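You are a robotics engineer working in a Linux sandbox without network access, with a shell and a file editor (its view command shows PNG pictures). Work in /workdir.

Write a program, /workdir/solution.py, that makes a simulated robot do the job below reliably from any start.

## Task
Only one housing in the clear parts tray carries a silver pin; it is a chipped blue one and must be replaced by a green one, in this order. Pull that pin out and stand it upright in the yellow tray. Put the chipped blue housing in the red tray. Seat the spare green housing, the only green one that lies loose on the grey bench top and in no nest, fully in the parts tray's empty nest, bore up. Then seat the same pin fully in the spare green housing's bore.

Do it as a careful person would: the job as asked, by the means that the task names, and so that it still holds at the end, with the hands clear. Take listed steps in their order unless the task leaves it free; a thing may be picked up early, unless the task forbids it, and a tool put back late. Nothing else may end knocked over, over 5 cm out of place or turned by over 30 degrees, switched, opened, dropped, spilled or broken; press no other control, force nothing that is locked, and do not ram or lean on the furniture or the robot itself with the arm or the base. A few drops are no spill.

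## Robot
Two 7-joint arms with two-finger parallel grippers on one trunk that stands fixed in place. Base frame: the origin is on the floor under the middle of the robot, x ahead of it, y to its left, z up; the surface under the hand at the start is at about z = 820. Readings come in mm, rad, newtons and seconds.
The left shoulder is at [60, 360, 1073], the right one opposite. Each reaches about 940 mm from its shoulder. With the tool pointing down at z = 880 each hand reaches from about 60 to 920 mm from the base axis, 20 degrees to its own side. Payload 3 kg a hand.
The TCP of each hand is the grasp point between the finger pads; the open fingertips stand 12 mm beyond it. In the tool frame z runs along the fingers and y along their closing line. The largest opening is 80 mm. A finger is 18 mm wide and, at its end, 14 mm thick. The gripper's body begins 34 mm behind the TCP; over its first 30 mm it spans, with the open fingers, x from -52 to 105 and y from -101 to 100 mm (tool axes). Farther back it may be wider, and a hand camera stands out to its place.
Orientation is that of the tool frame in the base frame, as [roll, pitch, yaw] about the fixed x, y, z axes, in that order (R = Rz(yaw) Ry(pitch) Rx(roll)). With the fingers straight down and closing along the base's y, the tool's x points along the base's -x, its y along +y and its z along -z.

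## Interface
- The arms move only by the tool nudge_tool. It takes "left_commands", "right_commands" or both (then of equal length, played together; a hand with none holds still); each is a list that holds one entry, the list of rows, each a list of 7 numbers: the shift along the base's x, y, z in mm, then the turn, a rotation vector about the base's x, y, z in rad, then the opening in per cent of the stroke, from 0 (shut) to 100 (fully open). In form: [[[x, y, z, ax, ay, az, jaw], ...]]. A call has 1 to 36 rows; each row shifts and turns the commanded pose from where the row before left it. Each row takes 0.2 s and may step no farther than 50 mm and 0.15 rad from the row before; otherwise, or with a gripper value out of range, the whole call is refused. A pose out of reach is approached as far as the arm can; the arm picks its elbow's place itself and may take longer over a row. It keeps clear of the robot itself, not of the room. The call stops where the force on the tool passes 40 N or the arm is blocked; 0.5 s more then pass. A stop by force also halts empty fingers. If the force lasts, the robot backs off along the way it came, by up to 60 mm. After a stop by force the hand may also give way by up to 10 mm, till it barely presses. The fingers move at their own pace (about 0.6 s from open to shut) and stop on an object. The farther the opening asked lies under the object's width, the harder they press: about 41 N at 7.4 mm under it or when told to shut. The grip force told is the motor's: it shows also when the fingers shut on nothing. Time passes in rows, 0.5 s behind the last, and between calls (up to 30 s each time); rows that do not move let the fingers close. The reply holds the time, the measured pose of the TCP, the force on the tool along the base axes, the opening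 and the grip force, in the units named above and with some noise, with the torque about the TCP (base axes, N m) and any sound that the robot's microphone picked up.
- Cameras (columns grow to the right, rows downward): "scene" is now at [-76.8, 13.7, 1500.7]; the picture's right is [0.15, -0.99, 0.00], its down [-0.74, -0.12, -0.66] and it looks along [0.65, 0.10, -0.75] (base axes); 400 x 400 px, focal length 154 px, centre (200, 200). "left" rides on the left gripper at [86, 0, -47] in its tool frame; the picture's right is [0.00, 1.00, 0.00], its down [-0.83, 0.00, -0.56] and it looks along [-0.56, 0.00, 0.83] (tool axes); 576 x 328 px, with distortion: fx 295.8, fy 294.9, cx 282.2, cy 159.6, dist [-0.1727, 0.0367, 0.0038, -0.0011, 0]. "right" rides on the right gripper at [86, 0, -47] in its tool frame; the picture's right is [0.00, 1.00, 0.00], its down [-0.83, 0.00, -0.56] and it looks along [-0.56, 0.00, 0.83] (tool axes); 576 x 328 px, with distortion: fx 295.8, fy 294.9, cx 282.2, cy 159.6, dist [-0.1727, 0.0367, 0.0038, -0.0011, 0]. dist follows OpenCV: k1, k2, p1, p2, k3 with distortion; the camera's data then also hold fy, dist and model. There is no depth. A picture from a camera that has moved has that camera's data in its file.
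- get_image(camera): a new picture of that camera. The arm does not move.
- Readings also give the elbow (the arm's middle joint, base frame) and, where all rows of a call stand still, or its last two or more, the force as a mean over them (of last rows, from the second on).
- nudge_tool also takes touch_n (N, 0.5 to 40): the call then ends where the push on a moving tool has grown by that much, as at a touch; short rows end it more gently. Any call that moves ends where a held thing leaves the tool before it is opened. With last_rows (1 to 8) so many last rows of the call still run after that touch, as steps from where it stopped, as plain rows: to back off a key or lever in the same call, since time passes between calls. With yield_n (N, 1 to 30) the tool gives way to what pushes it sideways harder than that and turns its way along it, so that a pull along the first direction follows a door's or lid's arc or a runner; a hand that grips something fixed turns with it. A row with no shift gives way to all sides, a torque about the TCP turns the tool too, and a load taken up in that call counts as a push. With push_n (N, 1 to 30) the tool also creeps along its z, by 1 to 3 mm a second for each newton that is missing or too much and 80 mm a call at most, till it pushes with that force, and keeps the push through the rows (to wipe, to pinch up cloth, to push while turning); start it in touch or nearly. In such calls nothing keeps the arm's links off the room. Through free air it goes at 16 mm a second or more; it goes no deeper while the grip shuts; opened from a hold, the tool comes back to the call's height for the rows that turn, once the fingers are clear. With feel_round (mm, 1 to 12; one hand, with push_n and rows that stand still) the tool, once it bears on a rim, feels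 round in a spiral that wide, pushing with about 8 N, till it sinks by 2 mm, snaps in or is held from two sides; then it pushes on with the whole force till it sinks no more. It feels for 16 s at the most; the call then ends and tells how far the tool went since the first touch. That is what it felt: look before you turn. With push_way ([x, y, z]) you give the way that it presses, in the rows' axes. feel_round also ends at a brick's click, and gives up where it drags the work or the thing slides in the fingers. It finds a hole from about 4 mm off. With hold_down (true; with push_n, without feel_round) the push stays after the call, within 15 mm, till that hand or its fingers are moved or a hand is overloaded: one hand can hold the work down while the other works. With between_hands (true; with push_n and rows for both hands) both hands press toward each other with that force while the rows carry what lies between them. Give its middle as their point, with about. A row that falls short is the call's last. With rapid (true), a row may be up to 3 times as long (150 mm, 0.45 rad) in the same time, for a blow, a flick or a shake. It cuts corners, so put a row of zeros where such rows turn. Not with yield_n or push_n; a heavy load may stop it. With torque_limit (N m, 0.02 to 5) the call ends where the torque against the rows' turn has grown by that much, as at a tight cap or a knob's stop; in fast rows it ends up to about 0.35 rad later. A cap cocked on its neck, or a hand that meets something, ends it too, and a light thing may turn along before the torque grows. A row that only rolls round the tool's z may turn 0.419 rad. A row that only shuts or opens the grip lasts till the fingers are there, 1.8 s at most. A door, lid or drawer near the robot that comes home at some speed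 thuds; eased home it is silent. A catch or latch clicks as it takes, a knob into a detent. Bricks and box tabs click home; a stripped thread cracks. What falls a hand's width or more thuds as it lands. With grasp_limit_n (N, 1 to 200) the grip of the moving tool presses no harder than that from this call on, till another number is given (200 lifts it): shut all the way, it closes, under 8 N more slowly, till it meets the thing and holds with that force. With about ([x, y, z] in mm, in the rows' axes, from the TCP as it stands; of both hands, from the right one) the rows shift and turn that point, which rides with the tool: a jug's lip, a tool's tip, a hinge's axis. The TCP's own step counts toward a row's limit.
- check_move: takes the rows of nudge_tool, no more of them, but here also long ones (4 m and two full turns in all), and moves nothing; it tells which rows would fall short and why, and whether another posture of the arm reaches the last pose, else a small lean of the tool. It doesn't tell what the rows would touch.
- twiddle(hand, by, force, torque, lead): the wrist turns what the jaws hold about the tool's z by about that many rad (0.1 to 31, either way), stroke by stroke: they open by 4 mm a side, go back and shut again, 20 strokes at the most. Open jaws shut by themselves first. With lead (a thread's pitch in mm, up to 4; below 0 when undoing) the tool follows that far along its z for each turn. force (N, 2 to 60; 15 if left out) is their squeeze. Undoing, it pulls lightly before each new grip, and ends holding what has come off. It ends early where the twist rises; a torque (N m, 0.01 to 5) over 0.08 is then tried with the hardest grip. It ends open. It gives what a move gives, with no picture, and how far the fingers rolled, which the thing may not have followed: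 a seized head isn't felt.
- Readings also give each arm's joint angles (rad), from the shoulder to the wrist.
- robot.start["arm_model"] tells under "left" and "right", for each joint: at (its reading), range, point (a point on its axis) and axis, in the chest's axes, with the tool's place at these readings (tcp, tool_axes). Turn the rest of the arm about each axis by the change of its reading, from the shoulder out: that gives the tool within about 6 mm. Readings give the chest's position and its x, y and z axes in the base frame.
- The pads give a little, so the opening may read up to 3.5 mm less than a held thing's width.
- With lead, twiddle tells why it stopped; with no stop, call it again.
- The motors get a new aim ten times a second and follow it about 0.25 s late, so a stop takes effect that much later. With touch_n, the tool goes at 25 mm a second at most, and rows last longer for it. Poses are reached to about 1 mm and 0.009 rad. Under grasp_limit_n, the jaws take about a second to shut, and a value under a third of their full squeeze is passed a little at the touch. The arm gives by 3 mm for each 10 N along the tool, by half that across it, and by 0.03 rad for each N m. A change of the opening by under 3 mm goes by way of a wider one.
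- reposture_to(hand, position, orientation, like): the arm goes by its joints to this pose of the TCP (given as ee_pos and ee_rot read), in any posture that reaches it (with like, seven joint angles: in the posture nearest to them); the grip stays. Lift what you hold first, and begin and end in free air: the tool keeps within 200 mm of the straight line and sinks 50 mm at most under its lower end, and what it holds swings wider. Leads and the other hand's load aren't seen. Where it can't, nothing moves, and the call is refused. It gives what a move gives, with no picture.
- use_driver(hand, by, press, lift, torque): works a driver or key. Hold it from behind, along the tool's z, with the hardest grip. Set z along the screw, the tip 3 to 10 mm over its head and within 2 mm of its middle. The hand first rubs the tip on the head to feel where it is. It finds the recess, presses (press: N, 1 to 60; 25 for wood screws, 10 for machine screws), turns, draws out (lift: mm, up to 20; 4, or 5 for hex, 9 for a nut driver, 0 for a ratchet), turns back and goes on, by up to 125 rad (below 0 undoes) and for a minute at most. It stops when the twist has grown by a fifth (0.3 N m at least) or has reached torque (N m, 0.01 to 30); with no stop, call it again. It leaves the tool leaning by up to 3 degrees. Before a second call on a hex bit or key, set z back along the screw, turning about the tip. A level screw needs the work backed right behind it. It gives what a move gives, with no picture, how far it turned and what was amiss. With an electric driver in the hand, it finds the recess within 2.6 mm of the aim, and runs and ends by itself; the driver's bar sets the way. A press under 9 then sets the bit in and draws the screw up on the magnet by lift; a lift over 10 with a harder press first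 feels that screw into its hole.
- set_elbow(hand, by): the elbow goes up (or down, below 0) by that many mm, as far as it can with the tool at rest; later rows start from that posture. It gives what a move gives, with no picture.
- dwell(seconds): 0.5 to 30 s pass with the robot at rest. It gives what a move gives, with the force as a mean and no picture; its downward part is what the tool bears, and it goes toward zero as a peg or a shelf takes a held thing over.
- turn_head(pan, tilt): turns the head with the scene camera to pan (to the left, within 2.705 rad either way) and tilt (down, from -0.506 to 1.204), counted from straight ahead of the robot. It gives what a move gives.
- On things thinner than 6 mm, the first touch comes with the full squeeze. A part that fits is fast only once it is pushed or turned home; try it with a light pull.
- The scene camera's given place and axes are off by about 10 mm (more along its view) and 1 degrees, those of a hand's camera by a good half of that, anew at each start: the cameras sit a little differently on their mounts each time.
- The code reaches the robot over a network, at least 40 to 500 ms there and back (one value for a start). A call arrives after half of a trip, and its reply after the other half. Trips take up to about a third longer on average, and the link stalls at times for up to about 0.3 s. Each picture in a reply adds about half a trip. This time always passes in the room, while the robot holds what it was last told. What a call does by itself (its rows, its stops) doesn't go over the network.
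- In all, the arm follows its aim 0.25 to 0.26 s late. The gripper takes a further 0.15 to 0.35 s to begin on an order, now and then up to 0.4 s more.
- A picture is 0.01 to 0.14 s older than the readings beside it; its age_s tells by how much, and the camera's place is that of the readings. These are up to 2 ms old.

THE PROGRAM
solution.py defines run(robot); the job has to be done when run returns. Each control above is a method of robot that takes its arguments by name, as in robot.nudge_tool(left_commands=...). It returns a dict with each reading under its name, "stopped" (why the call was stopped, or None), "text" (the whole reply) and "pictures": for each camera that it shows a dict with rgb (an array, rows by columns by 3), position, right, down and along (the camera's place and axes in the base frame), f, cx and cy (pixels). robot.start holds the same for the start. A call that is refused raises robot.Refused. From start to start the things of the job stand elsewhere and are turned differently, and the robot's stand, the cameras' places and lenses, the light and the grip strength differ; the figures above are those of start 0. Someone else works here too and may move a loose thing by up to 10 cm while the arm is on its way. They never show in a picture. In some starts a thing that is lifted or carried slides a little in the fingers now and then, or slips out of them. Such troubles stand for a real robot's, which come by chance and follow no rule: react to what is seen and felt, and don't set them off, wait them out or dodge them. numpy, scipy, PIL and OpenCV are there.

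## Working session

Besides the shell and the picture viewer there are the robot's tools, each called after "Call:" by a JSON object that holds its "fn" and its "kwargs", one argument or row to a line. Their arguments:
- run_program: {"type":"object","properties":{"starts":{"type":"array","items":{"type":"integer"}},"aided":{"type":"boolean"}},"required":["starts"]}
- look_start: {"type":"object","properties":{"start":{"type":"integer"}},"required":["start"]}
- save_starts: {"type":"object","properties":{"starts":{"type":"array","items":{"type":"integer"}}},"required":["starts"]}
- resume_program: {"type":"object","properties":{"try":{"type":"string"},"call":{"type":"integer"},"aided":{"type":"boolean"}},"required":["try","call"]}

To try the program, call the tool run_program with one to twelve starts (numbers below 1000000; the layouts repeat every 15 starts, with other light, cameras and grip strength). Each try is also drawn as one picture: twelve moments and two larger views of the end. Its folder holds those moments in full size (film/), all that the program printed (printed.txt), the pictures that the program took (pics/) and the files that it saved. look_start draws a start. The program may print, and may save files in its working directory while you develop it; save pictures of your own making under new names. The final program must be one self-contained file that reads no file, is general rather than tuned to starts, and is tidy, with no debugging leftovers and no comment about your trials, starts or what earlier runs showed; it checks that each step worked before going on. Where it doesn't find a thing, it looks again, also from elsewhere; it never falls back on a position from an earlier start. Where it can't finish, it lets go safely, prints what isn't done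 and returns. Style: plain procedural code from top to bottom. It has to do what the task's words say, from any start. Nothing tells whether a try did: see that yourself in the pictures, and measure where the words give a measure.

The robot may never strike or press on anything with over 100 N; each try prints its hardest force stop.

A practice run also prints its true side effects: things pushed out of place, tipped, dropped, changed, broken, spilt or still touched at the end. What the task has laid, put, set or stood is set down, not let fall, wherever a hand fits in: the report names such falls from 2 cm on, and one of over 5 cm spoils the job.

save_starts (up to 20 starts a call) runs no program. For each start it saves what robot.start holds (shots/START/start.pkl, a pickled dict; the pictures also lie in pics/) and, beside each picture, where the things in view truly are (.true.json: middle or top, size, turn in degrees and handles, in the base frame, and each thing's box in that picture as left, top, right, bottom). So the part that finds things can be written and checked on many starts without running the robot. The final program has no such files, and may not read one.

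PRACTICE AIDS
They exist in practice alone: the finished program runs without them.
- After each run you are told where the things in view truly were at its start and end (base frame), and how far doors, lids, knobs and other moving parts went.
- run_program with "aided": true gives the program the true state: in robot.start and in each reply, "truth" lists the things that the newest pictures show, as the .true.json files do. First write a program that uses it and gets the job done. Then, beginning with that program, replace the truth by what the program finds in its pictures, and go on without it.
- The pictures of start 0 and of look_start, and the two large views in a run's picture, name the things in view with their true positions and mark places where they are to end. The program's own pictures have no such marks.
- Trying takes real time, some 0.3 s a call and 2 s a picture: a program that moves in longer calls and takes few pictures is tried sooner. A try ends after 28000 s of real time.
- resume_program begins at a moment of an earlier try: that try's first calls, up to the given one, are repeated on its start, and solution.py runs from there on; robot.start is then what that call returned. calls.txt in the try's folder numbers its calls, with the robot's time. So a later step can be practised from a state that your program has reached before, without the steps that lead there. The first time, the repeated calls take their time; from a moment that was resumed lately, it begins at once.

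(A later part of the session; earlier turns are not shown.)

Call:
{"fn": "run_program", "kwargs": {
  "starts": [15,16,18,20,22,24,25,26,27,29],
  "aided": true
}}

```text
start 15: the program crashed; ended at 18 s after 6 calls; force stops 0; side effects: none; picture: runs/011_start15/film.png
truly, at the start (base frame, mm): short aluminium pin middle [871.0, 129.0, 911.0], turned -90.0 degrees; hold tray top [453.0, 167.0, 823.0], turned -88.0 degrees; chipped bearing housing middle [871.0, 129.0, 898.0], turned -90.0 degrees; reject tray middle [590.0, -135.0, 837.0], turned -90.0 degrees; spare bearing housing middle [277.0, 145.0, 830.0], turned -66.0 degrees; middle left green nest top [871.0, 129.0, 887.0], turned -90.0 degrees; bore top [277.0, 145.0, 820.0], turned -46.0 degrees; bearing housing middle [772.0, -136.0, 898.0], turned -91.0 degrees; bearing housing middle [772.0, -31.0, 897.0], turned -90.0 degrees; inspect button middle [555.0, 262.0, 880.0], slid to -0.0 (shut 0.0, open 4.0); recipe dial middle [555.0, 317.0, 880.0], turned to -45.0 degrees (shut -45.0, open 45.0); bearing housing middle [772.0, -218.0, 898.0], turned -90.0 degrees; beacon switch middle [555.0, 372.0, 880.0], turned to 90.0 degrees (shut 0.0, open 90.0); bearing housing middle [772.0, 48.0, 897.0], turned -90.0 degrees; aluminium pin middle [637.0, -249.0, 853.0], turned -90.0 degrees; camera switch middle [555.0, 425.0, 880.0], turned to 90.0 degrees (shut 0.0, open 90.0)
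truly, at the end (base frame, mm): short aluminium pin middle [871.0, 129.0, 911.0], turned -90.0 degrees; hold tray top [453.0, 167.0, 823.0], turned -88.0 degrees; chipped bearing housing middle [871.0, 129.0, 898.0], turned -90.0 degrees; reject tray middle [590.0, -135.0, 837.0], turned -90.0 degrees; spare bearing housing middle [277.0, 145.0, 830.0], turned -66.0 degrees; middle left green nest top [871.0, 129.0, 887.0], turned -90.0 degrees; bore top [277.0, 145.0, 820.0], turned -46.0 degrees; bearing housing middle [772.0, 129.0, 897.0], turned -91.0 degrees; bearing housing middle [772.0, 48.0, 897.0], turned -90.0 degrees; bearing housing middle [871.0, 49.0, 897.0], turned -90.0 degrees; bearing housing middle [772.0, -31.0, 897.0], turned -90.0 degrees; bearing housing middle [972.0, 129.0, 897.0], turned -89.0 degrees; bearing housing middle [871.0, -32.0, 897.0], turned -90.0 degrees; bearing housing middle [972.0, 49.0, 897.0], turned -90.0 degrees; bearing housing middle [972.0, -31.0, 897.0], turned -90.0 degrees; camera data plug middle [540.0, -483.0, 877.0], turned 90.0 degrees
truly, parts that move: inspect button slides from 0 (shut) to 4 (open) mm: -0 at the start, -0 to -0 on the way, -0 at the end; recipe dial turns from -45 (shut) to 45 (open) degrees: -45 at the start, -45 to -45 on the way, -45 at the end; beacon switch turns from 0 (shut) to 90 (open) degrees: 90 at the start, 90 to 90 on the way, 90 at the end; camera switch turns from 0 (shut) to 90 (open) degrees: 90 at the start, 90 to 90 on the way, 90 at the end
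Traceback (most recent call last):
  File "solution.py", line 957, in run
    try: _run(_Robot(robot))
         ~~~~^^^^^^^^^^^^^^^
  File "solution.py", line 903, in run
    while left and attempt(job, *left[0], ATTEMPTS):
                   ~~~~~~~^^^^^^^^^^^^^^^^^^^^^^^^^
  File "solution.py", line 954, in attempt
    return _attempt(job, *a)
  File "solution.py", line 872, in attempt
    step(job)
    ~~~~^^^^^
  File "solution.py", line 620, in find_pinned_housing
    if not any(inspect(job, spot) for spot in blue_candidates(job["scene"])[:3]):
           ~~~^^^^^^^^^^^^^^^^^^^^^^^^^^^^^^^^^^^^^^^^^^^^^^^^^^^^^^^^^^^^^^^^^^
  File "solution.py", line 620, in <genexpr>
    if not any(inspect(job, spot) for spot in blue_candidates(job["scene"])[:3]):
               ~~~~~~~^^^^^^^^^^^
  File "solution.py", line 591, in inspect
    calibrate(views)
    ~~~~~~~~~^^^^^^^
  File "solution.py", line 942, in g
    r = f(*a, **k)
  File "solution.py", line 388, in calibrate
    scores = sum(shift_scores(view, *pad, -shifts @ view["axes"].T) for view in views for pad in pads(view))
  File "solution.py", line 388, in <genexpr>
    scores = sum(shift_scores(view, *pad, -shifts @ view["axes"].T) for view in views for pad in pads(view))
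                 ~~~~~~~~~~~~^^^^^^^^^^^^^^^^^^^^^^^^^^^^^^^^^^^^^^
  File "solution.py", line 317, in shift_scores
    strength = edge_strength(view, kind, project(view, apply(pose, points) + shifts[:, None]), normals)
  File "solution.py", line 295, in edge_strength
    step = sample(image, pixels - 0.75 * normals) - sample(image, pixels + 0.75 * normals)
           ~~~~~~^^^^^^^^^^^^^^^^^^^^^^^^^^^^^^^^
  File "solution.py", line 163, in sample
    return cv2.remap(image, pixels[..., 0], pixels[..., 1], cv2.INTER_LINEAR, borderMode=cv2.BORDER_REPLICATE)
           ~~~~~~~~~^^^^^^^^^^^^^^^^^^^^^^^^^^^^^^^^^^^^^^^^^^^^^^^^^^^^^^^^^^^^^^^^^^^^^^^^^^^^^^^^^^^^^^^^^^
cv2.error: OpenCV(4.12.0) /io/opencv/modules/imgproc/src/imgwarp.cpp:1713: error: (-215:Assertion failed) dst.cols < SHRT_MAX && dst.rows < SHRT_MAX && src.cols < SHRT_MAX && src.rows < SHRT_MAX in function 'remap'

start 16: the program crashed; ended at 18 s after 6 calls; force stops 0; side effects: none; picture: runs/011_start16/film.png
truly, at the start (base frame, mm): short aluminium pin middle [871.0, 79.0, 911.0], turned -90.0 degrees; hold tray top [590.0, 95.0, 822.0], turned -90.0 degrees; chipped bearing housing middle [871.0, 79.0, 898.0], turned -90.0 degrees; reject tray middle [590.0, -185.0, 837.0], turned -90.0 degrees; spare bearing housing middle [350.0, 176.0, 830.0], turned -42.0 degrees; middle left green nest top [871.0, 79.0, 887.0], turned -90.0 degrees; bore top [350.0, 176.0, 820.0], turned -22.0 degrees; recipe dial middle [555.0, 267.0, 880.0], turned to -45.0 degrees (shut -45.0, open 45.0); beacon switch middle [555.0, 322.0, 880.0], turned to 90.0 degrees (shut 0.0, open 90.0); inspect button middle [555.0, 212.0, 880.0], slid to -0.0 (shut 0.0, open 4.0); aluminium pin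 middle [533.0, -299.0, 853.0], turned -90.0 degrees; camera switch middle [555.0, 375.0, 880.0], turned to 90.0 degrees (shut 0.0, open 90.0); aluminium pin middle [637.0, -299.0, 853.0], turned -90.0 degrees; aluminium pin middle [585.0, -351.0, 853.0], turned -90.0 degrees; pin block middle [585.0, -325.0, 832.0], turned 0.0 degrees; pass tray middle [590.0, -45.0, 837.0], turned -90.0 degrees
truly, at the end (base frame, mm): short aluminium pin middle [871.0, 79.0, 911.0], turned -90.0 degrees; hold tray top [590.0, 95.0, 822.0], turned -90.0 degrees; chipped bearing housing middle [871.0, 79.0, 898.0], turned -90.0 degrees; reject tray middle [590.0, -185.0, 837.0], turned -90.0 degrees; spare bearing housing middle [350.0, 176.0, 830.0], turned -42.0 degrees; middle left green nest top [871.0, 79.0, 887.0], turned -90.0 degrees; bore top [350.0, 176.0, 820.0], turned -22.0 degrees; bearing housing middle [772.0, 79.0, 897.0], turned -91.0 degrees; bearing housing middle [772.0, -2.0, 897.0], turned -90.0 degrees; bearing housing middle [871.0, -1.0, 897.0], turned -90.0 degrees; bearing housing middle [972.0, 79.0, 897.0], turned -89.0 degrees; bearing housing middle [972.0, -1.0, 897.0], turned -90.0 degrees; bearing housing middle [772.0, -81.0, 897.0], turned -90.0 degrees; bearing housing middle [871.0, -82.0, 897.0], turned -90.0 degrees; camera data plug middle [540.0, -533.0, 877.0], turned 90.0 degrees; bearing housing middle [906.0, 324.0, 891.0], turned -85.0 degrees
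truly, parts that move: recipe dial turns from -45 (shut) to 45 (open) degrees: -45 at the start, -45 to -45 on the way, -45 at the end; beacon switch turns from 0 (shut) to 90 (open) degrees: 90 at the start, 90 to 90 on the way, 90 at the end; inspect button slides from 0 (shut) to 4 (open) mm: -0 at the start, -0 to -0 on the way, -0 at the end; camera switch turns from 0 (shut) to 90 (open) degrees: 90 at the start, 90 to 90 on the way, 90 at the end
Traceback (most recent call last):
  File "solution.py", line 957, in run
    try: _run(_Robot(robot))
         ~~~~^^^^^^^^^^^^^^^
  File "solution.py", line 903, in run
    while left and attempt(job, *left[0], ATTEMPTS):
                   ~~~~~~~^^^^^^^^^^^^^^^^^^^^^^^^^
  File "solution.py", line 954, in attempt
    return _attempt(job, *a)
  File "solution.py", line 872, in attempt
    step(job)
    ~~~~^^^^^
  File "solution.py", line 620, in find_pinned_housing
    if not any(inspect(job, spot) for spot in blue_candidates(job["scene"])[:3]):
           ~~~^^^^^^^^^^^^^^^^^^^^^^^^^^^^^^^^^^^^^^^^^^^^^^^^^^^^^^^^^^^^^^^^^^
  File "solution.py", line 620, in <genexpr>
    if not any(inspect(job, spot) for spot in blue_candidates(job["scene"])[:3]):
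               ~~~~~~~^^^^^^^^^^^
  File "solution.py", line 591, in inspect
    calibrate(views)
    ~~~~~~~~~^^^^^^^
  File "solution.py", line 942, in g
    r = f(*a, **k)
  File "solution.py", line 388, in calibrate
    scores = sum(shift_scores(view, *pad, -shifts @ view["axes"].T) for view in views for pad in pads(view))
  File "solution.py", line 388, in <genexpr>
    scores = sum(shift_scores(view, *pad, -shifts @ view["axes"].T) for view in views for pad in pads(view))
                 ~~~~~~~~~~~~^^^^^^^^^^^^^^^^^^^^^^^^^^^^^^^^^^^^^^
  File "solution.py", line 317, in shift_scores
    strength = edge_strength(view, kind, project(view, apply(pose, points) + shifts[:, None]), normals)
  File "solution.py", line 295, in edge_strength
    step = sample(image, pixels - 0.75 * normals) - sample(image, pixels + 0.75 * normals)
           ~~~~~~^^^^^^^^^^^^^^^^^^^^^^^^^^^^^^^^
  File "solution.py", line 163, in sample
    return cv2.remap(image, pixels[..., 0], pixels[..., 1], cv2.INTER_LINEAR, borderMode=cv2.BORDER_REPLICATE)
           ~~~~~~~~~^^^^^^^^^^^^^^^^^^^^^^^^^^^^^^^^^^^^^^^^^^^^^^^^^^^^^^^^^^^^^^^^^^^^^^^^^^^^^^^^^^^^^^^^^^
cv2.error: OpenCV(4.12.0) /io/opencv/modules/imgproc/src/imgwarp.cpp:1713: error: (-215:Assertion failed) dst.cols < SHRT_MAX && dst.rows < SHRT_MAX && src.cols < SHRT_MAX && src.rows < SHRT_MAX in function 'remap'

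start 18: the program crashed; ended at 17 s after 6 calls; force stops 0; side effects: none; picture: runs/011_start18/film.png
truly, at the start (base frame, mm): short aluminium pin middle [871.0, -71.0, 911.0], turned -90.0 degrees; hold tray top [400.0, 3.0, 822.0], turned -164.0 degrees; chipped bearing housing middle [871.0, -71.0, 898.0], turned -90.0 degrees; reject tray middle [590.0, -335.0, 837.0], turned -90.0 degrees; spare bearing housing middle [350.0, -228.0, 830.0], turned -118.0 degrees; middle left green nest top [871.0, -71.0, 887.0], turned -90.0 degrees; bore top [350.0, -228.0, 820.0], turned -98.0 degrees; aluminium pin middle [533.0, -449.0, 853.0], turned -90.0 degrees; pass tray middle [590.0, -195.0, 837.0], turned -90.0 degrees; aluminium pin middle [585.0, -501.0, 853.0], turned -90.0 degrees; pin block middle [585.0, -475.0, 832.0], turned 0.0 degrees; aluminium pin middle [637.0, -449.0, 853.0], turned -90.0 degrees; laptop power plug middle [540.0, -597.0, 865.0], turned 90.0 degrees; camera switch middle [555.0, 225.0, 880.0], turned to 90.0 degrees (shut 0.0, open 90.0); bearing housing middle [772.0, -336.0, 898.0], turned -91.0 degrees
truly, at the end (base frame, mm): hold tray top [400.0, 3.0, 822.0], turned -164.0 degrees; chipped bearing housing middle [871.0, -71.0, 898.0], turned -90.0 degrees; reject tray middle [590.0, -335.0, 837.0], turned -90.0 degrees; spare bearing housing middle [350.0, -228.0, 830.0], turned -118.0 degrees; middle left green nest top [871.0, -71.0, 887.0], turned -90.0 degrees; bore top [350.0, -228.0, 820.0], turned -98.0 degrees; bearing housing middle [772.0, -336.0, 898.0], turned -91.0 degrees; bearing housing middle [772.0, -231.0, 897.0], turned -90.0 degrees; bearing housing middle [772.0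, -418.0, 898.0], turned -90.0 degrees; bearing housing middle [772.0, -152.0, 897.0], turned -90.0 degrees; aluminium pin middle [637.0, -449.0, 853.0], turned -90.0 degrees; bearing housing middle [871.0, -336.0, 898.0], turned -90.0 degrees; bearing housing middle [772.0, -498.0, 898.0], turned -90.0 degrees; bearing housing middle [871.0, -232.0, 897.0], turned -90.0 degrees; bearing housing middle [871.0, -418.0, 898.0], turned -90.0 degrees; pass tray middle [590.0, -195.0, 837.0], turned -90.0 degrees
truly, parts that move: camera switch turns from 0 (shut) to 90 (open) degrees: 90 at the start, 90 to 90 on the way, 90 at the end
Traceback (most recent call last):
  File "solution.py", line 957, in run
    try: _run(_Robot(robot))
         ~~~~^^^^^^^^^^^^^^^
  File "solution.py", line 903, in run
    while left and attempt(job, *left[0], ATTEMPTS):
                   ~~~~~~~^^^^^^^^^^^^^^^^^^^^^^^^^
  File "solution.py", line 954, in attempt
    return _attempt(job, *a)
  File "solution.py", line 872, in attempt
    step(job)
    ~~~~^^^^^
  File "solution.py", line 620, in find_pinned_housing
    if not any(inspect(job, spot) for spot in blue_candidates(job["scene"])[:3]):
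           ~~~^^^^^^^^^^^^^^^^^^^^^^^^^^^^^^^^^^^^^^^^^^^^^^^^^^^^^^^^^^^^^^^^^^
  File "solution.py", line 620, in <genexpr>
    if not any(inspect(job, spot) for spot in blue_candidates(job["scene"])[:3]):
               ~~~~~~~^^^^^^^^^^^
  File "solution.py", line 591, in inspect
    calibrate(views)
    ~~~~~~~~~^^^^^^^
  File "solution.py", line 942, in g
    r = f(*a, **k)
  File "solution.py", line 388, in calibrate
    scores = sum(shift_scores(view, *pad, -shifts @ view["axes"].T) for view in views for pad in pads(view))
  File "solution.py", line 388, in <genexpr>
    scores = sum(shift_scores(view, *pad, -shifts @ view["axes"].T) for view in views for pad in pads(view))
                 ~~~~~~~~~~~~^^^^^^^^^^^^^^^^^^^^^^^^^^^^^^^^^^^^^^
  File "solution.py", line 317, in shift_scores
    strength = edge_strength(view, kind, project(view, apply(pose, points) + shifts[:, None]), normals)
  File "solution.py", line 295, in edge_strength
    step = sample(image, pixels - 0.75 * normals) - sample(image, pixels + 0.75 * normals)
           ~~~~~~^^^^^^^^^^^^^^^^^^^^^^^^^^^^^^^^
  File "solution.py", line 163, in sample
    return cv2.remap(image, pixels[..., 0], pixels[..., 1], cv2.INTER_LINEAR, borderMode=cv2.BORDER_REPLICATE)
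           ~~~~~~~~~^^^^^^^^^^^^^^^^^^^^^^^^^^^^^^^^^^^^^^^^^^^^^^^^^^^^^^^^^^^^^^^^^^^^^^^^^^^^^^^^^^^^^^^^^^
cv2.error: OpenCV(4.12.0) /io/opencv/modules/imgproc/src/imgwarp.cpp:1713: error: (-215:Assertion failed) dst.cols < SHRT_MAX && dst.rows < SHRT_MAX && src.cols < SHRT_MAX && src.rows < SHRT_MAX in function 'remap'

start 20: the program crashed; ended at 17 s after 6 calls; force stops 0; side effects: none; picture: runs/011_start20/film.png
truly, at the start (base frame, mm): short aluminium pin middle [871.0, 129.0, 911.0], turned -90.0 degrees; hold tray top [395.0, 208.0, 822.0], turned -44.0 degrees; chipped bearing housing middle [871.0, 129.0, 898.0], turned -90.0 degrees; reject tray middle [590.0, -135.0, 837.0], turned -90.0 degrees; spare bearing housing middle [438.0, -27.0, 830.0], turned 84.0 degrees; middle left green nest top [871.0, 129.0, 887.0], turned -90.0 degrees; bore top [438.0, -27.0, 820.0], turned 104.0 degrees; inspect button middle [555.0, 262.0, 880.0], slid to -0.0 (shut 0.0, open 4.0); recipe dial middle [555.0, 317.0, 880.0], turned to -45.0 degrees (shut -45.0, open 45.0); beacon switch middle [555.0, 372.0, 880.0], turned to 90.0 degrees (shut 0.0, open 90.0); aluminium pin middle [533.0, -249.0, 853.0], turned -90.0 degrees; aluminium pin middle [637.0, -249.0, 853.0], turned -90.0 degrees; aluminium pin middle [585.0, -301.0, 853.0], turned -90.0 degrees; bearing housing middle [772.0, -136.0, 898.0], turned -91.0 degrees; camera switch middle [555.0, 425.0, 880.0], turned to 90.0 degrees (shut 0.0, open 90.0); bearing housing middle [772.0, -218.0, 898.0], turned -90.0 degrees
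truly, at the end (base frame, mm): short aluminium pin middle [871.0, 129.0, 911.0], turned -90.0 degrees; hold tray top [395.0, 208.0, 822.0], turned -44.0 degrees; chipped bearing housing middle [871.0, 129.0, 898.0], turned -90.0 degrees; reject tray middle [590.0, -135.0, 837.0], turned -90.0 degrees; spare bearing housing middle [438.0, -27.0, 830.0], turned 84.0 degrees; middle left green nest top [871.0, 129.0, 887.0], turned -90.0 degrees; bore top [438.0, -27.0, 820.0], turned 104.0 degrees; bearing housing middle [772.0, 129.0, 897.0], turned -91.0 degrees; bearing housing middle [772.0, 48.0, 897.0], turned -90.0 degrees; bearing housing middle [871.0, 49.0, 897.0], turned -90.0 degrees; bearing housing middle [772.0, -31.0, 897.0], turned -90.0 degrees; bearing housing middle [972.0, 129.0, 897.0], turned -89.0 degrees; bearing housing middle [871.0, -32.0, 897.0], turned -90.0 degrees; bearing housing middle [972.0, 49.0, 897.0], turned -90.0 degrees; camera data plug middle [540.0, -483.0, 877.0], turned 90.0 degrees; bearing housing middle [972.0, -31.0, 897.0], turned -90.0 degrees
truly, parts that move: inspect button slides from 0 (shut) to 4 (open) mm: -0 at the start, -0 to -0 on the way, -0 at the end; recipe dial turns from -45 (shut) to 45 (open) degrees: -45 at the start, -45 to -45 on the way, -45 at the end; beacon switch turns from 0 (shut) to 90 (open) degrees: 90 at the start, 90 to 90 on the way, 90 at the end; camera switch turns from 0 (shut) to 90 (open) degrees: 90 at the start, 90 to 90 on the way, 90 at the end
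Traceback (most recent call last):
  File "solution.py", line 957, in run
    try: _run(_Robot(robot))
         ~~~~^^^^^^^^^^^^^^^
  File "solution.py", line 903, in run
    while left and attempt(job, *left[0], ATTEMPTS):
                   ~~~~~~~^^^^^^^^^^^^^^^^^^^^^^^^^
  File "solution.py", line 954, in attempt
    return _attempt(job, *a)
  File "solution.py", line 872, in attempt
    step(job)
    ~~~~^^^^^
  File "solution.py", line 620, in find_pinned_housing
    if not any(inspect(job, spot) for spot in blue_candidates(job["scene"])[:3]):
           ~~~^^^^^^^^^^^^^^^^^^^^^^^^^^^^^^^^^^^^^^^^^^^^^^^^^^^^^^^^^^^^^^^^^^
  File "solution.py", line 620, in <genexpr>
    if not any(inspect(job, spot) for spot in blue_candidates(job["scene"])[:3]):
               ~~~~~~~^^^^^^^^^^^
  File "solution.py", line 591, in inspect
    calibrate(views)
    ~~~~~~~~~^^^^^^^
  File "solution.py", line 942, in g
    r = f(*a, **k)
  File "solution.py", line 388, in calibrate
    scores = sum(shift_scores(view, *pad, -shifts @ view["axes"].T) for view in views for pad in pads(view))
  File "solution.py", line 388, in <genexpr>
    scores = sum(shift_scores(view, *pad, -shifts @ view["axes"].T) for view in views for pad in pads(view))
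                 ~~~~~~~~~~~~^^^^^^^^^^^^^^^^^^^^^^^^^^^^^^^^^^^^^^
  File "solution.py", line 317, in shift_scores
    strength = edge_strength(view, kind, project(view, apply(pose, points) + shifts[:, None]), normals)
  File "solution.py", line 295, in edge_strength
    step = sample(image, pixels - 0.75 * normals) - sample(image, pixels + 0.75 * normals)
           ~~~~~~^^^^^^^^^^^^^^^^^^^^^^^^^^^^^^^^
  File "solution.py", line 163, in sample
    return cv2.remap(image, pixels[..., 0], pixels[..., 1], cv2.INTER_LINEAR, borderMode=cv2.BORDER_REPLICATE)
           ~~~~~~~~~^^^^^^^^^^^^^^^^^^^^^^^^^^^^^^^^^^^^^^^^^^^^^^^^^^^^^^^^^^^^^^^^^^^^^^^^^^^^^^^^^^^^^^^^^^
cv2.error: OpenCV(4.12.0) /io/opencv/modules/imgproc/src/imgwarp.cpp:1713: error: (-215:Assertion failed) dst.cols < SHRT_MAX && dst.rows < SHRT_MAX && src.cols < SHRT_MAX && src.rows < SHRT_MAX in function 'remap'

start 22: the program crashed; ended at 17 s after 6 calls; force stops 0; side effects: none; picture: runs/011_start22/film.png
truly, at the start (base frame, mm): short aluminium pin middle [871.0, 129.0, 911.0], turned -90.0 degrees; hold tray top [590.0, 145.0, 822.0], turned -90.0 degrees; chipped bearing housing middle [871.0, 129.0, 898.0], turned -90.0 degrees; reject tray middle [590.0, -135.0, 837.0], turned -90.0 degrees; spare bearing housing middle [342.0, -19.0, 830.0], turned -51.0 degrees; middle left green nest top [871.0, 129.0, 887.0], turned -90.0 degrees; bore top [342.0, -19.0, 820.0], turned -31.0 degrees; aluminium pin middle [533.0, -249.0, 853.0], turned -90.0 degrees; aluminium pin middle [637.0, -249.0, 853.0], turned -90.0 degrees; aluminium pin middle [585.0, -301.0, 853.0], turned -90.0 degrees; bearing housing middle [772.0, -218.0, 898.0], turned -90.0 degrees; pin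 block middle [585.0, -275.0, 832.0], turned 0.0 degrees; bearing housing middle [772.0, -136.0, 898.0], turned -91.0 degrees; bearing housing middle [772.0, -298.0, 898.0], turned -90.0 degrees; laptop power plug middle [540.0, -397.0, 865.0], turned 90.0 degrees; recipe dial middle [555.0, 317.0, 880.0], turned to -45.0 degrees (shut -45.0, open 45.0)
truly, at the end (base frame, mm): short aluminium pin middle [871.0, 129.0, 911.0], turned -90.0 degrees; hold tray top [590.0, 145.0, 822.0], turned -90.0 degrees; chipped bearing housing middle [871.0, 129.0, 898.0], turned -90.0 degrees; reject tray middle [590.0, -135.0, 837.0], turned -90.0 degrees; spare bearing housing middle [342.0, -19.0, 830.0], turned -51.0 degrees; middle left green nest top [871.0, 129.0, 887.0], turned -90.0 degrees; bore top [342.0, -19.0, 820.0], turned -31.0 degrees; bearing housing middle [772.0, 129.0, 897.0], turned -91.0 degrees; bearing housing middle [772.0, 48.0, 897.0], turned -90.0 degrees; bearing housing middle [871.0, 49.0, 897.0], turned -90.0 degrees; bearing housing middle [972.0, 129.0, 897.0], turned -89.0 degrees; bearing housing middle [772.0, -31.0, 897.0], turned -90.0 degrees; bearing housing middle [871.0, -32.0, 897.0], turned -90.0 degrees; bearing housing middle [972.0, 49.0, 897.0], turned -90.0 degrees; camera data plug middle [540.0, -483.0, 877.0], turned 90.0 degrees; bearing housing middle [972.0, -31.0, 897.0], turned -90.0 degrees
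truly, parts that move: recipe dial turns from -45 (shut) to 45 (open) degrees: -45 at the start, -45 to -45 on the way, -45 at the end; inspect button slides from 0 (shut) to 4 (open) mm: -0 at the start, -0 to -0 on the way, -0 at the end; beacon switch turns from 0 (shut) to 90 (open) degrees: 90 at the start, 90 to 90 on the way, 90 at the end; camera switch turns from 0 (shut) to 90 (open) degrees: 90 at the start, 90 to 90 on the way, 90 at the end
Traceback (most recent call last):
  File "solution.py", line 957, in run
    try: _run(_Robot(robot))
         ~~~~^^^^^^^^^^^^^^^
  File "solution.py", line 903, in run
    while left and attempt(job, *left[0], ATTEMPTS):
                   ~~~~~~~^^^^^^^^^^^^^^^^^^^^^^^^^
  File "solution.py", line 954, in attempt
    return _attempt(job, *a)
  File "solution.py", line 872, in attempt
    step(job)
    ~~~~^^^^^
  File "solution.py", line 620, in find_pinned_housing
    if not any(inspect(job, spot) for spot in blue_candidates(job["scene"])[:3]):
           ~~~^^^^^^^^^^^^^^^^^^^^^^^^^^^^^^^^^^^^^^^^^^^^^^^^^^^^^^^^^^^^^^^^^^
  File "solution.py", line 620, in <genexpr>
    if not any(inspect(job, spot) for spot in blue_candidates(job["scene"])[:3]):
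               ~~~~~~~^^^^^^^^^^^
  File "solution.py", line 591, in inspect
    calibrate(views)
    ~~~~~~~~~^^^^^^^
  File "solution.py", line 942, in g
    r = f(*a, **k)
  File "solution.py", line 388, in calibrate
    scores = sum(shift_scores(view, *pad, -shifts @ view["axes"].T) for view in views for pad in pads(view))
  File "solution.py", line 388, in <genexpr>
    scores = sum(shift_scores(view, *pad, -shifts @ view["axes"].T) for view in views for pad in pads(view))
                 ~~~~~~~~~~~~^^^^^^^^^^^^^^^^^^^^^^^^^^^^^^^^^^^^^^
  File "solution.py", line 317, in shift_scores
    strength = edge_strength(view, kind, project(view, apply(pose, points) + shifts[:, None]), normals)
  File "solution.py", line 295, in edge_strength
    step = sample(image, pixels - 0.75 * normals) - sample(image, pixels + 0.75 * normals)
           ~~~~~~^^^^^^^^^^^^^^^^^^^^^^^^^^^^^^^^
  File "solution.py", line 163, in sample
    return cv2.remap(image, pixels[..., 0], pixels[..., 1], cv2.INTER_LINEAR, borderMode=cv2.BORDER_REPLICATE)
           ~~~~~~~~~^^^^^^^^^^^^^^^^^^^^^^^^^^^^^^^^^^^^^^^^^^^^^^^^^^^^^^^^^^^^^^^^^^^^^^^^^^^^^^^^^^^^^^^^^^
cv2.error: OpenCV(4.12.0) /io/opencv/modules/imgproc/src/imgwarp.cpp:1713: error: (-215:Assertion failed) dst.cols < SHRT_MAX && dst.rows < SHRT_MAX && src.cols < SHRT_MAX && src.rows < SHRT_MAX in function 'remap'

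start 24: the program crashed; ended at 18 s after 6 calls; force stops 0; side effects: none; picture: runs/011_start24/film.png
truly, at the start (base frame, mm): short aluminium pin middle [871.0, 29.0, 911.0], turned -90.0 degrees; hold tray top [590.0, 45.0, 822.0], turned -90.0 degrees; chipped bearing housing middle [871.0, 29.0, 898.0], turned -90.0 degrees; reject tray middle [590.0, -235.0, 837.0], turned -90.0 degrees; spare bearing housing middle [246.0, 97.0, 830.0], turned 19.0 degrees; middle left green nest top [871.0, 29.0, 887.0], turned -90.0 degrees; bore top [246.0, 97.0, 820.0], turned 39.0 degrees; aluminium pin middle [533.0, -349.0, 853.0], turned -90.0 degrees; inspect button middle [555.0, 162.0, 880.0], slid to -0.0 (shut 0.0, open 4.0); recipe dial middle [555.0, 217.0, 880.0], turned to -45.0 degrees (shut -45.0, open 45.0); beacon switch middle [555.0, 272.0, 880.0], turned to 90.0 degrees (shut 0.0, open 90.0); aluminium pin middle [637.0, -349.0, 853.0], turned -90.0 degrees; pass tray middle [590.0, -95.0, 837.0], turned -90.0 degrees; aluminium pin middle [585.0, -401.0, 853.0], turned -90.0 degrees; camera switch middle [555.0, 325.0, 880.0], turned to 90.0 degrees (shut 0.0, open 90.0); bearing housing middle [772.0, -236.0, 898.0], turned -91.0 degrees
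truly, at the end (base frame, mm): short aluminium pin middle [871.0, 29.0, 911.0], turned -90.0 degrees; hold tray top [590.0, 45.0, 822.0], turned -90.0 degrees; chipped bearing housing middle [871.0, 29.0, 898.0], turned -90.0 degrees; reject tray middle [590.0, -235.0, 837.0], turned -90.0 degrees; spare bearing housing middle [246.0, 97.0, 830.0], turned 19.0 degrees; middle left green nest top [871.0, 29.0, 887.0], turned -90.0 degrees; bore top [246.0, 97.0, 820.0], turned 39.0 degrees; bearing housing middle [772.0, 29.0, 897.0], turned -91.0 degrees; bearing housing middle [972.0, 29.0, 897.0], turned -89.0 degrees; bearing housing middle [871.0, -51.0, 897.0], turned -90.0 degrees; bearing housing middle [772.0, -52.0, 897.0], turned -90.0 degrees; bearing housing middle [972.0, -51.0, 897.0], turned -90.0 degrees; bearing housing middle [871.0, -132.0, 897.0], turned -90.0 degrees; bearing housing middle [906.0, 274.0, 891.0], turned -85.0 degrees; bearing housing middle [772.0, -131.0, 897.0], turned -90.0 degrees; bearing housing middle [972.0, -131.0, 897.0], turned -90.0 degrees
truly, parts that move: inspect button slides from 0 (shut) to 4 (open) mm: -0 at the start, -0 to -0 on the way, -0 at the end; recipe dial turns from -45 (shut) to 45 (open) degrees: -45 at the start, -45 to -45 on the way, -45 at the end; beacon switch turns from 0 (shut) to 90 (open) degrees: 90 at the start, 90 to 90 on the way, 90 at the end; camera switch turns from 0 (shut) to 90 (open) degrees: 90 at the start, 90 to 90 on the way, 90 at the end
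Traceback (most recent call last):
  File "solution.py", line 957, in run
    try: _run(_Robot(robot))
         ~~~~^^^^^^^^^^^^^^^
  File "solution.py", line 903, in run
    while left and attempt(job, *left[0], ATTEMPTS):
                   ~~~~~~~^^^^^^^^^^^^^^^^^^^^^^^^^
  File "solution.py", line 954, in attempt
    return _attempt(job, *a)
  File "solution.py", line 872, in attempt
    step(job)
    ~~~~^^^^^
  File "solution.py", line 620, in find_pinned_housing
    if not any(inspect(job, spot) for spot in blue_candidates(job["scene"])[:3]):
           ~~~^^^^^^^^^^^^^^^^^^^^^^^^^^^^^^^^^^^^^^^^^^^^^^^^^^^^^^^^^^^^^^^^^^
  File "solution.py", line 620, in <genexpr>
    if not any(inspect(job, spot) for spot in blue_candidates(job["scene"])[:3]):
               ~~~~~~~^^^^^^^^^^^
  File "solution.py", line 591, in inspect
    calibrate(views)
    ~~~~~~~~~^^^^^^^
  File "solution.py", line 942, in g
    r = f(*a, **k)
  File "solution.py", line 388, in calibrate
    scores = sum(shift_scores(view, *pad, -shifts @ view["axes"].T) for view in views for pad in pads(view))
  File "solution.py", line 388, in <genexpr>
    scores = sum(shift_scores(view, *pad, -shifts @ view["axes"].T) for view in views for pad in pads(view))
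                 ~~~~~~~~~~~~^^^^^^^^^^^^^^^^^^^^^^^^^^^^^^^^^^^^^^
  File "solution.py", line 317, in shift_scores
    strength = edge_strength(view, kind, project(view, apply(pose, points) + shifts[:, None]), normals)
  File "solution.py", line 295, in edge_strength
    step = sample(image, pixels - 0.75 * normals) - sample(image, pixels + 0.75 * normals)
           ~~~~~~^^^^^^^^^^^^^^^^^^^^^^^^^^^^^^^^
  File "solution.py", line 163, in sample
    return cv2.remap(image, pixels[..., 0], pixels[..., 1], cv2.INTER_LINEAR, borderMode=cv2.BORDER_REPLICATE)
           ~~~~~~~~~^^^^^^^^^^^^^^^^^^^^^^^^^^^^^^^^^^^^^^^^^^^^^^^^^^^^^^^^^^^^^^^^^^^^^^^^^^^^^^^^^^^^^^^^^^
cv2.error: OpenCV(4.12.0) /io/opencv/modules/imgproc/src/imgwarp.cpp:1713: error: (-215:Assertion failed) dst.cols < SHRT_MAX && dst.rows < SHRT_MAX && src.cols < SHRT_MAX && src.rows < SHRT_MAX in function 'remap'

start 25: the program crashed; ended at 19 s after 6 calls; force stops 0; side effects: none; picture: runs/011_start25/film.png
truly, at the start (base frame, mm): short aluminium pin middle [871.0, 129.0, 911.0], turned -90.0 degrees; hold tray top [590.0, 145.0, 822.0], turned -90.0 degrees; chipped bearing housing middle [871.0, 129.0, 898.0], turned -90.0 degrees; reject tray middle [590.0, -135.0, 837.0], turned -90.0 degrees; spare bearing housing middle [280.0, 219.0, 830.0], turned 127.0 degrees; middle left green nest top [871.0, 129.0, 887.0], turned -90.0 degrees; bore top [280.0, 219.0, 820.0], turned 147.0 degrees; inspect button middle [555.0, 262.0, 880.0], slid to -0.0 (shut 0.0, open 4.0); recipe dial middle [555.0, 317.0, 880.0], turned to -45.0 degrees (shut -45.0, open 45.0); bearing housing middle [772.0, -218.0, 898.0], turned -90.0 degrees; beacon switch middle [555.0, 372.0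, 880.0], turned to 90.0 degrees (shut 0.0, open 90.0); bearing housing middle [772.0, -136.0, 898.0], turned -91.0 degrees; aluminium pin middle [637.0, -249.0, 853.0], turned -90.0 degrees; aluminium pin middle [533.0, -249.0, 853.0], turned -90.0 degrees; bearing housing middle [772.0, -298.0, 898.0], turned -90.0 degrees; aluminium pin middle [585.0, -301.0, 853.0], turned -90.0 degrees
truly, at the end (base frame, mm): short aluminium pin middle [871.0, 129.0, 911.0], turned -90.0 degrees; hold tray top [590.0, 145.0, 822.0], turned -90.0 degrees; chipped bearing housing middle [871.0, 129.0, 898.0], turned -90.0 degrees; reject tray middle [590.0, -135.0, 837.0], turned -90.0 degrees; spare bearing housing middle [280.0, 219.0, 830.0], turned 127.0 degrees; middle left green nest top [871.0, 129.0, 887.0], turned -90.0 degrees; bore top [280.0, 219.0, 820.0], turned 147.0 degrees; bearing housing middle [772.0, 129.0, 897.0], turned -91.0 degrees; bearing housing middle [871.0, 49.0, 897.0], turned -90.0 degrees; bearing housing middle [772.0, 48.0, 897.0], turned -90.0 degrees; bearing housing middle [972.0, 129.0, 897.0], turned -89.0 degrees; bearing housing middle [972.0, 49.0, 897.0], turned -90.0 degrees; bearing housing middle [871.0, -32.0, 897.0], turned -90.0 degrees; bearing housing middle [772.0, -31.0, 897.0], turned -90.0 degrees; bearing housing middle [972.0, -31.0, 897.0], turned -90.0 degrees; camera data plug middle [540.0, -483.0, 877.0], turned 90.0 degrees
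truly, parts that move: inspect button slides from 0 (shut) to 4 (open) mm: -0 at the start, -0 to -0 on the way, -0 at the end; recipe dial turns from -45 (shut) to 45 (open) degrees: -45 at the start, -45 to -45 on the way, -45 at the end; beacon switch turns from 0 (shut) to 90 (open) degrees: 90 at the start, 90 to 90 on the way, 90 at the end; camera switch turns from 0 (shut) to 90 (open) degrees: 90 at the start, 90 to 90 on the way, 90 at the end
Traceback (most recent call last):
  File "solution.py", line 957, in run
    try: _run(_Robot(robot))
         ~~~~^^^^^^^^^^^^^^^
  File "solution.py", line 903, in run
    while left and attempt(job, *left[0], ATTEMPTS):
                   ~~~~~~~^^^^^^^^^^^^^^^^^^^^^^^^^
  File "solution.py", line 954, in attempt
    return _attempt(job, *a)
  File "solution.py", line 872, in attempt
    step(job)
    ~~~~^^^^^
  File "solution.py", line 620, in find_pinned_housing
    if not any(inspect(job, spot) for spot in blue_candidates(job["scene"])[:3]):
           ~~~^^^^^^^^^^^^^^^^^^^^^^^^^^^^^^^^^^^^^^^^^^^^^^^^^^^^^^^^^^^^^^^^^^
  File "solution.py", line 620, in <genexpr>
    if not any(inspect(job, spot) for spot in blue_candidates(job["scene"])[:3]):
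               ~~~~~~~^^^^^^^^^^^
  File "solution.py", line 591, in inspect
    calibrate(views)
    ~~~~~~~~~^^^^^^^
  File "solution.py", line 942, in g
    r = f(*a, **k)
  File "solution.py", line 388, in calibrate
    scores = sum(shift_scores(view, *pad, -shifts @ view["axes"].T) for view in views for pad in pads(view))
  File "solution.py", line 388, in <genexpr>
    scores = sum(shift_scores(view, *pad, -shifts @ view["axes"].T) for view in views for pad in pads(view))
                 ~~~~~~~~~~~~^^^^^^^^^^^^^^^^^^^^^^^^^^^^^^^^^^^^^^
  File "solution.py", line 317, in shift_scores
    strength = edge_strength(view, kind, project(view, apply(pose, points) + shifts[:, None]), normals)
  File "solution.py", line 295, in edge_strength
    step = sample(image, pixels - 0.75 * normals) - sample(image, pixels + 0.75 * normals)
           ~~~~~~^^^^^^^^^^^^^^^^^^^^^^^^^^^^^^^^
  File "solution.py", line 163, in sample
    return cv2.remap(image, pixels[..., 0], pixels[..., 1], cv2.INTER_LINEAR, borderMode=cv2.BORDER_REPLICATE)
           ~~~~~~~~~^^^^^^^^^^^^^^^^^^^^^^^^^^^^^^^^^^^^^^^^^^^^^^^^^^^^^^^^^^^^^^^^^^^^^^^^^^^^^^^^^^^^^^^^^^
cv2.error: OpenCV(4.12.0) /io/opencv/modules/imgproc/src/imgwarp.cpp:1713: error: (-215:Assertion failed) dst.cols < SHRT_MAX && dst.rows < SHRT_MAX && src.cols < SHRT_MAX && src.rows < SHRT_MAX in function 'remap'

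start 26: the program crashed; ended at 17 s after 6 calls; force stops 0; side effects: none; picture: runs/011_start26/film.png
truly, at the start (base frame, mm): short aluminium pin middle [871.0, 179.0, 911.0], turned -90.0 degrees; hold tray top [590.0, 195.0, 822.0], turned -90.0 degrees; chipped bearing housing middle [871.0, 179.0, 898.0], turned -90.0 degrees; reject tray middle [590.0, -85.0, 837.0], turned -90.0 degrees; spare bearing housing middle [339.0, -149.0, 830.0], turned 53.0 degrees; middle left green nest top [871.0, 179.0, 887.0], turned -90.0 degrees; bore top [339.0, -149.0, 820.0], turned 73.0 degrees; inspect button middle [555.0, 312.0, 880.0], slid to -0.0 (shut 0.0, open 4.0); recipe dial middle [555.0, 367.0, 880.0], turned to -45.0 degrees (shut -45.0, open 45.0); beacon switch middle [555.0, 422.0, 880.0], turned to 90.0 degrees (shut 0.0, open 90.0); camera switch middle [555.0, 475.0, 880.0], turned to 90.0 degrees (shut 0.0, open 90.0); hold tray middle [590.0, 195.0, 837.0], turned -90.0 degrees; bearing housing middle [772.0, 179.0, 897.0], turned -91.0 degrees; aluminium pin middle [533.0, -199.0, 853.0], turned -90.0 degrees; aluminium pin middle [585.0, -251.0, 853.0], turned -90.0 degrees; aluminium pin middle [637.0, -199.0, 853.0], turned -90.0 degrees
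truly, at the end (base frame, mm): short aluminium pin middle [871.0, 179.0, 911.0], turned -90.0 degrees; hold tray top [590.0, 195.0, 822.0], turned -90.0 degrees; chipped bearing housing middle [871.0, 179.0, 898.0], turned -90.0 degrees; reject tray middle [590.0, -85.0, 837.0], turned -90.0 degrees; spare bearing housing middle [339.0, -149.0, 830.0], turned 53.0 degrees; middle left green nest top [871.0, 179.0, 887.0], turned -90.0 degrees; bore top [339.0, -149.0, 820.0], turned 73.0 degrees; bearing housing middle [772.0, 179.0, 897.0], turned -91.0 degrees; bearing housing middle [772.0, 98.0, 897.0], turned -90.0 degrees; bearing housing middle [871.0, 99.0, 897.0], turned -90.0 degrees; bearing housing middle [772.0, 19.0, 897.0], turned -90.0 degrees; bearing housing middle [871.0, 18.0, 897.0], turned -90.0 degrees; bearing housing middle [972.0, 179.0, 897.0], turned -89.0 degrees; hold tray middle [590.0, 195.0, 837.0], turned -90.0 degrees; bearing housing middle [972.0, 99.0, 897.0], turned -90.0 degrees; camera data plug middle [540.0, -433.0, 877.0], turned 90.0 degrees
truly, parts that move: inspect button slides from 0 (shut) to 4 (open) mm: -0 at the start, -0 to -0 on the way, -0 at the end; recipe dial turns from -45 (shut) to 45 (open) degrees: -45 at the start, -45 to -45 on the way, -45 at the end; beacon switch turns from 0 (shut) to 90 (open) degrees: 90 at the start, 90 to 90 on the way, 90 at the end; camera switch turns from 0 (shut) to 90 (open) degrees: 90 at the start, 90 to 90 on the way, 90 at the end
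Traceback (most recent call last):
  File "solution.py", line 957, in run
    try: _run(_Robot(robot))
         ~~~~^^^^^^^^^^^^^^^
  File "solution.py", line 903, in run
    while left and attempt(job, *left[0], ATTEMPTS):
                   ~~~~~~~^^^^^^^^^^^^^^^^^^^^^^^^^
  File "solution.py", line 954, in attempt
    return _attempt(job, *a)
  File "solution.py", line 872, in attempt
    step(job)
    ~~~~^^^^^
  File "solution.py", line 620, in find_pinned_housing
    if not any(inspect(job, spot) for spot in blue_candidates(job["scene"])[:3]):
           ~~~^^^^^^^^^^^^^^^^^^^^^^^^^^^^^^^^^^^^^^^^^^^^^^^^^^^^^^^^^^^^^^^^^^
  File "solution.py", line 620, in <genexpr>
    if not any(inspect(job, spot) for spot in blue_candidates(job["scene"])[:3]):
               ~~~~~~~^^^^^^^^^^^
  File "solution.py", line 591, in inspect
    calibrate(views)
    ~~~~~~~~~^^^^^^^
  File "solution.py", line 942, in g
    r = f(*a, **k)
  File "solution.py", line 388, in calibrate
    scores = sum(shift_scores(view, *pad, -shifts @ view["axes"].T) for view in views for pad in pads(view))
  File "solution.py", line 388, in <genexpr>
    scores = sum(shift_scores(view, *pad, -shifts @ view["axes"].T) for view in views for pad in pads(view))
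                 ~~~~~~~~~~~~^^^^^^^^^^^^^^^^^^^^^^^^^^^^^^^^^^^^^^
  File "solution.py", line 317, in shift_scores
    strength = edge_strength(view, kind, project(view, apply(pose, points) + shifts[:, None]), normals)
  File "solution.py", line 295, in edge_strength
    step = sample(image, pixels - 0.75 * normals) - sample(image, pixels + 0.75 * normals)
           ~~~~~~^^^^^^^^^^^^^^^^^^^^^^^^^^^^^^^^
  File "solution.py", line 163, in sample
    return cv2.remap(image, pixels[..., 0], pixels[..., 1], cv2.INTER_LINEAR, borderMode=cv2.BORDER_REPLICATE)
           ~~~~~~~~~^^^^^^^^^^^^^^^^^^^^^^^^^^^^^^^^^^^^^^^^^^^^^^^^^^^^^^^^^^^^^^^^^^^^^^^^^^^^^^^^^^^^^^^^^^
cv2.error: OpenCV(4.12.0) /io/opencv/modules/imgproc/src/imgwarp.cpp:1713: error: (-215:Assertion failed) dst.cols < SHRT_MAX && dst.rows < SHRT_MAX && src.cols < SHRT_MAX && src.rows < SHRT_MAX in function 'remap'

start 27: the program crashed; ended at 18 s after 6 calls; force stops 0; side effects: none; picture: runs/011_start27/film.png
truly, at the start (base frame, mm): short aluminium pin middle [871.0, 179.0, 911.0], turned -90.0 degrees; hold tray top [590.0, 195.0, 822.0], turned -90.0 degrees; chipped bearing housing middle [871.0, 179.0, 898.0], turned -90.0 degrees; reject tray middle [590.0, -85.0, 837.0], turned -90.0 degrees; spare bearing housing middle [369.0, 63.0, 830.0], turned 113.0 degrees; middle left green nest top [871.0, 179.0, 887.0], turned -90.0 degrees; bore top [369.0, 63.0, 820.0], turned 133.0 degrees; beacon switch middle [555.0, 422.0, 880.0], turned to 90.0 degrees (shut 0.0, open 90.0); recipe dial middle [555.0, 367.0, 880.0], turned to -45.0 degrees (shut -45.0, open 45.0); camera switch middle [555.0, 475.0, 880.0], turned to 90.0 degrees (shut 0.0, open 90.0); inspect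 button middle [555.0, 312.0, 880.0], slid to -0.0 (shut 0.0, open 4.0); aluminium pin middle [637.0, -199.0, 853.0], turned -90.0 degrees; bearing housing middle [772.0, -168.0, 898.0], turned -90.0 degrees; aluminium pin middle [533.0, -199.0, 853.0], turned -90.0 degrees; bearing housing middle [772.0, -86.0, 898.0], turned -91.0 degrees; aluminium pin middle [585.0, -251.0, 853.0], turned -90.0 degrees
truly, at the end (base frame, mm): short aluminium pin middle [871.0, 179.0, 911.0], turned -90.0 degrees; hold tray top [590.0, 195.0, 822.0], turned -90.0 degrees; chipped bearing housing middle [871.0, 179.0, 898.0], turned -90.0 degrees; reject tray middle [590.0, -85.0, 837.0], turned -90.0 degrees; spare bearing housing middle [369.0, 63.0, 830.0], turned 113.0 degrees; middle left green nest top [871.0, 179.0, 887.0], turned -90.0 degrees; bore top [369.0, 63.0, 820.0], turned 133.0 degrees; bearing housing middle [772.0, 179.0, 897.0], turned -91.0 degrees; bearing housing middle [772.0, 98.0, 897.0], turned -90.0 degrees; bearing housing middle [871.0, 99.0, 897.0], turned -90.0 degrees; bearing housing middle [772.0, 19.0, 897.0], turned -90.0 degrees; bearing housing middle [972.0, 179.0, 897.0], turned -89.0 degrees; bearing housing middle [871.0, 18.0, 897.0], turned -90.0 degrees; bearing housing middle [972.0, 99.0, 897.0], turned -90.0 degrees; bearing housing middle [972.0, 19.0, 897.0], turned -90.0 degrees; camera data plug middle [540.0, -433.0, 877.0], turned 90.0 degrees
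truly, parts that move: beacon switch turns from 0 (shut) to 90 (open) degrees: 90 at the start, 90 to 90 on the way, 90 at the end; recipe dial turns from -45 (shut) to 45 (open) degrees: -45 at the start, -45 to -45 on the way, -45 at the end; camera switch turns from 0 (shut) to 90 (open) degrees: 90 at the start, 90 to 90 on the way, 90 at the end; inspect button slides from 0 (shut) to 4 (open) mm: -0 at the start, -0 to -0 on the way, -0 at the end
Traceback (most recent call last):
  File "solution.py", line 957, in run
    try: _run(_Robot(robot))
         ~~~~^^^^^^^^^^^^^^^
  File "solution.py", line 903, in run
    while left and attempt(job, *left[0], ATTEMPTS):
                   ~~~~~~~^^^^^^^^^^^^^^^^^^^^^^^^^
  File "solution.py", line 954, in attempt
    return _attempt(job, *a)
  File "solution.py", line 872, in attempt
    step(job)
    ~~~~^^^^^
  File "solution.py", line 620, in find_pinned_housing
    if not any(inspect(job, spot) for spot in blue_candidates(job["scene"])[:3]):
           ~~~^^^^^^^^^^^^^^^^^^^^^^^^^^^^^^^^^^^^^^^^^^^^^^^^^^^^^^^^^^^^^^^^^^
  File "solution.py", line 620, in <genexpr>
    if not any(inspect(job, spot) for spot in blue_candidates(job["scene"])[:3]):
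               ~~~~~~~^^^^^^^^^^^
  File "solution.py", line 591, in inspect
    calibrate(views)
    ~~~~~~~~~^^^^^^^
  File "solution.py", line 942, in g
    r = f(*a, **k)
  File "solution.py", line 388, in calibrate
    scores = sum(shift_scores(view, *pad, -shifts @ view["axes"].T) for view in views for pad in pads(view))
  File "solution.py", line 388, in <genexpr>
    scores = sum(shift_scores(view, *pad, -shifts @ view["axes"].T) for view in views for pad in pads(view))
                 ~~~~~~~~~~~~^^^^^^^^^^^^^^^^^^^^^^^^^^^^^^^^^^^^^^
  File "solution.py", line 317, in shift_scores
    strength = edge_strength(view, kind, project(view, apply(pose, points) + shifts[:, None]), normals)
  File "solution.py", line 295, in edge_strength
    step = sample(image, pixels - 0.75 * normals) - sample(image, pixels + 0.75 * normals)
           ~~~~~~^^^^^^^^^^^^^^^^^^^^^^^^^^^^^^^^
  File "solution.py", line 163, in sample
    return cv2.remap(image, pixels[..., 0], pixels[..., 1], cv2.INTER_LINEAR, borderMode=cv2.BORDER_REPLICATE)
           ~~~~~~~~~^^^^^^^^^^^^^^^^^^^^^^^^^^^^^^^^^^^^^^^^^^^^^^^^^^^^^^^^^^^^^^^^^^^^^^^^^^^^^^^^^^^^^^^^^^
cv2.error: OpenCV(4.12.0) /io/opencv/modules/imgproc/src/imgwarp.cpp:1713: error: (-215:Assertion failed) dst.cols < SHRT_MAX && dst.rows < SHRT_MAX && src.cols < SHRT_MAX && src.rows < SHRT_MAX in function 'remap'

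start 29: the program crashed; ended at 18 s after 6 calls; force stops 0; side effects: none; picture: runs/011_start29/film.png
truly, at the start (base frame, mm): short aluminium pin middle [871.0, 79.0, 911.0], turned -90.0 degrees; hold tray top [590.0, 95.0, 822.0], turned -90.0 degrees; chipped bearing housing middle [871.0, 79.0, 898.0], turned -90.0 degrees; reject tray middle [590.0, -185.0, 837.0], turned -90.0 degrees; spare bearing housing middle [316.0, 27.0, 830.0], turned -139.0 degrees; middle left green nest top [871.0, 79.0, 887.0], turned -90.0 degrees; bore top [316.0, 27.0, 820.0], turned -119.0 degrees; inspect button middle [555.0, 212.0, 880.0], slid to -0.0 (shut 0.0, open 4.0); recipe dial middle [555.0, 267.0, 880.0], turned to -45.0 degrees (shut -45.0, open 45.0); aluminium pin middle [533.0, -299.0, 853.0], turned -90.0 degrees; beacon switch middle [555.0, 322.0, 880.0], turned to 90.0 degrees (shut 0.0, open 90.0); aluminium pin middle [637.0, -299.0, 853.0], turned -90.0 degrees; camera switch middle [555.0, 375.0, 880.0], turned to 90.0 degrees (shut 0.0, open 90.0); aluminium pin middle [585.0, -351.0, 853.0], turned -90.0 degrees; pin block middle [585.0, -325.0, 832.0], turned 0.0 degrees; bearing housing middle [772.0, 79.0, 897.0], turned -91.0 degrees
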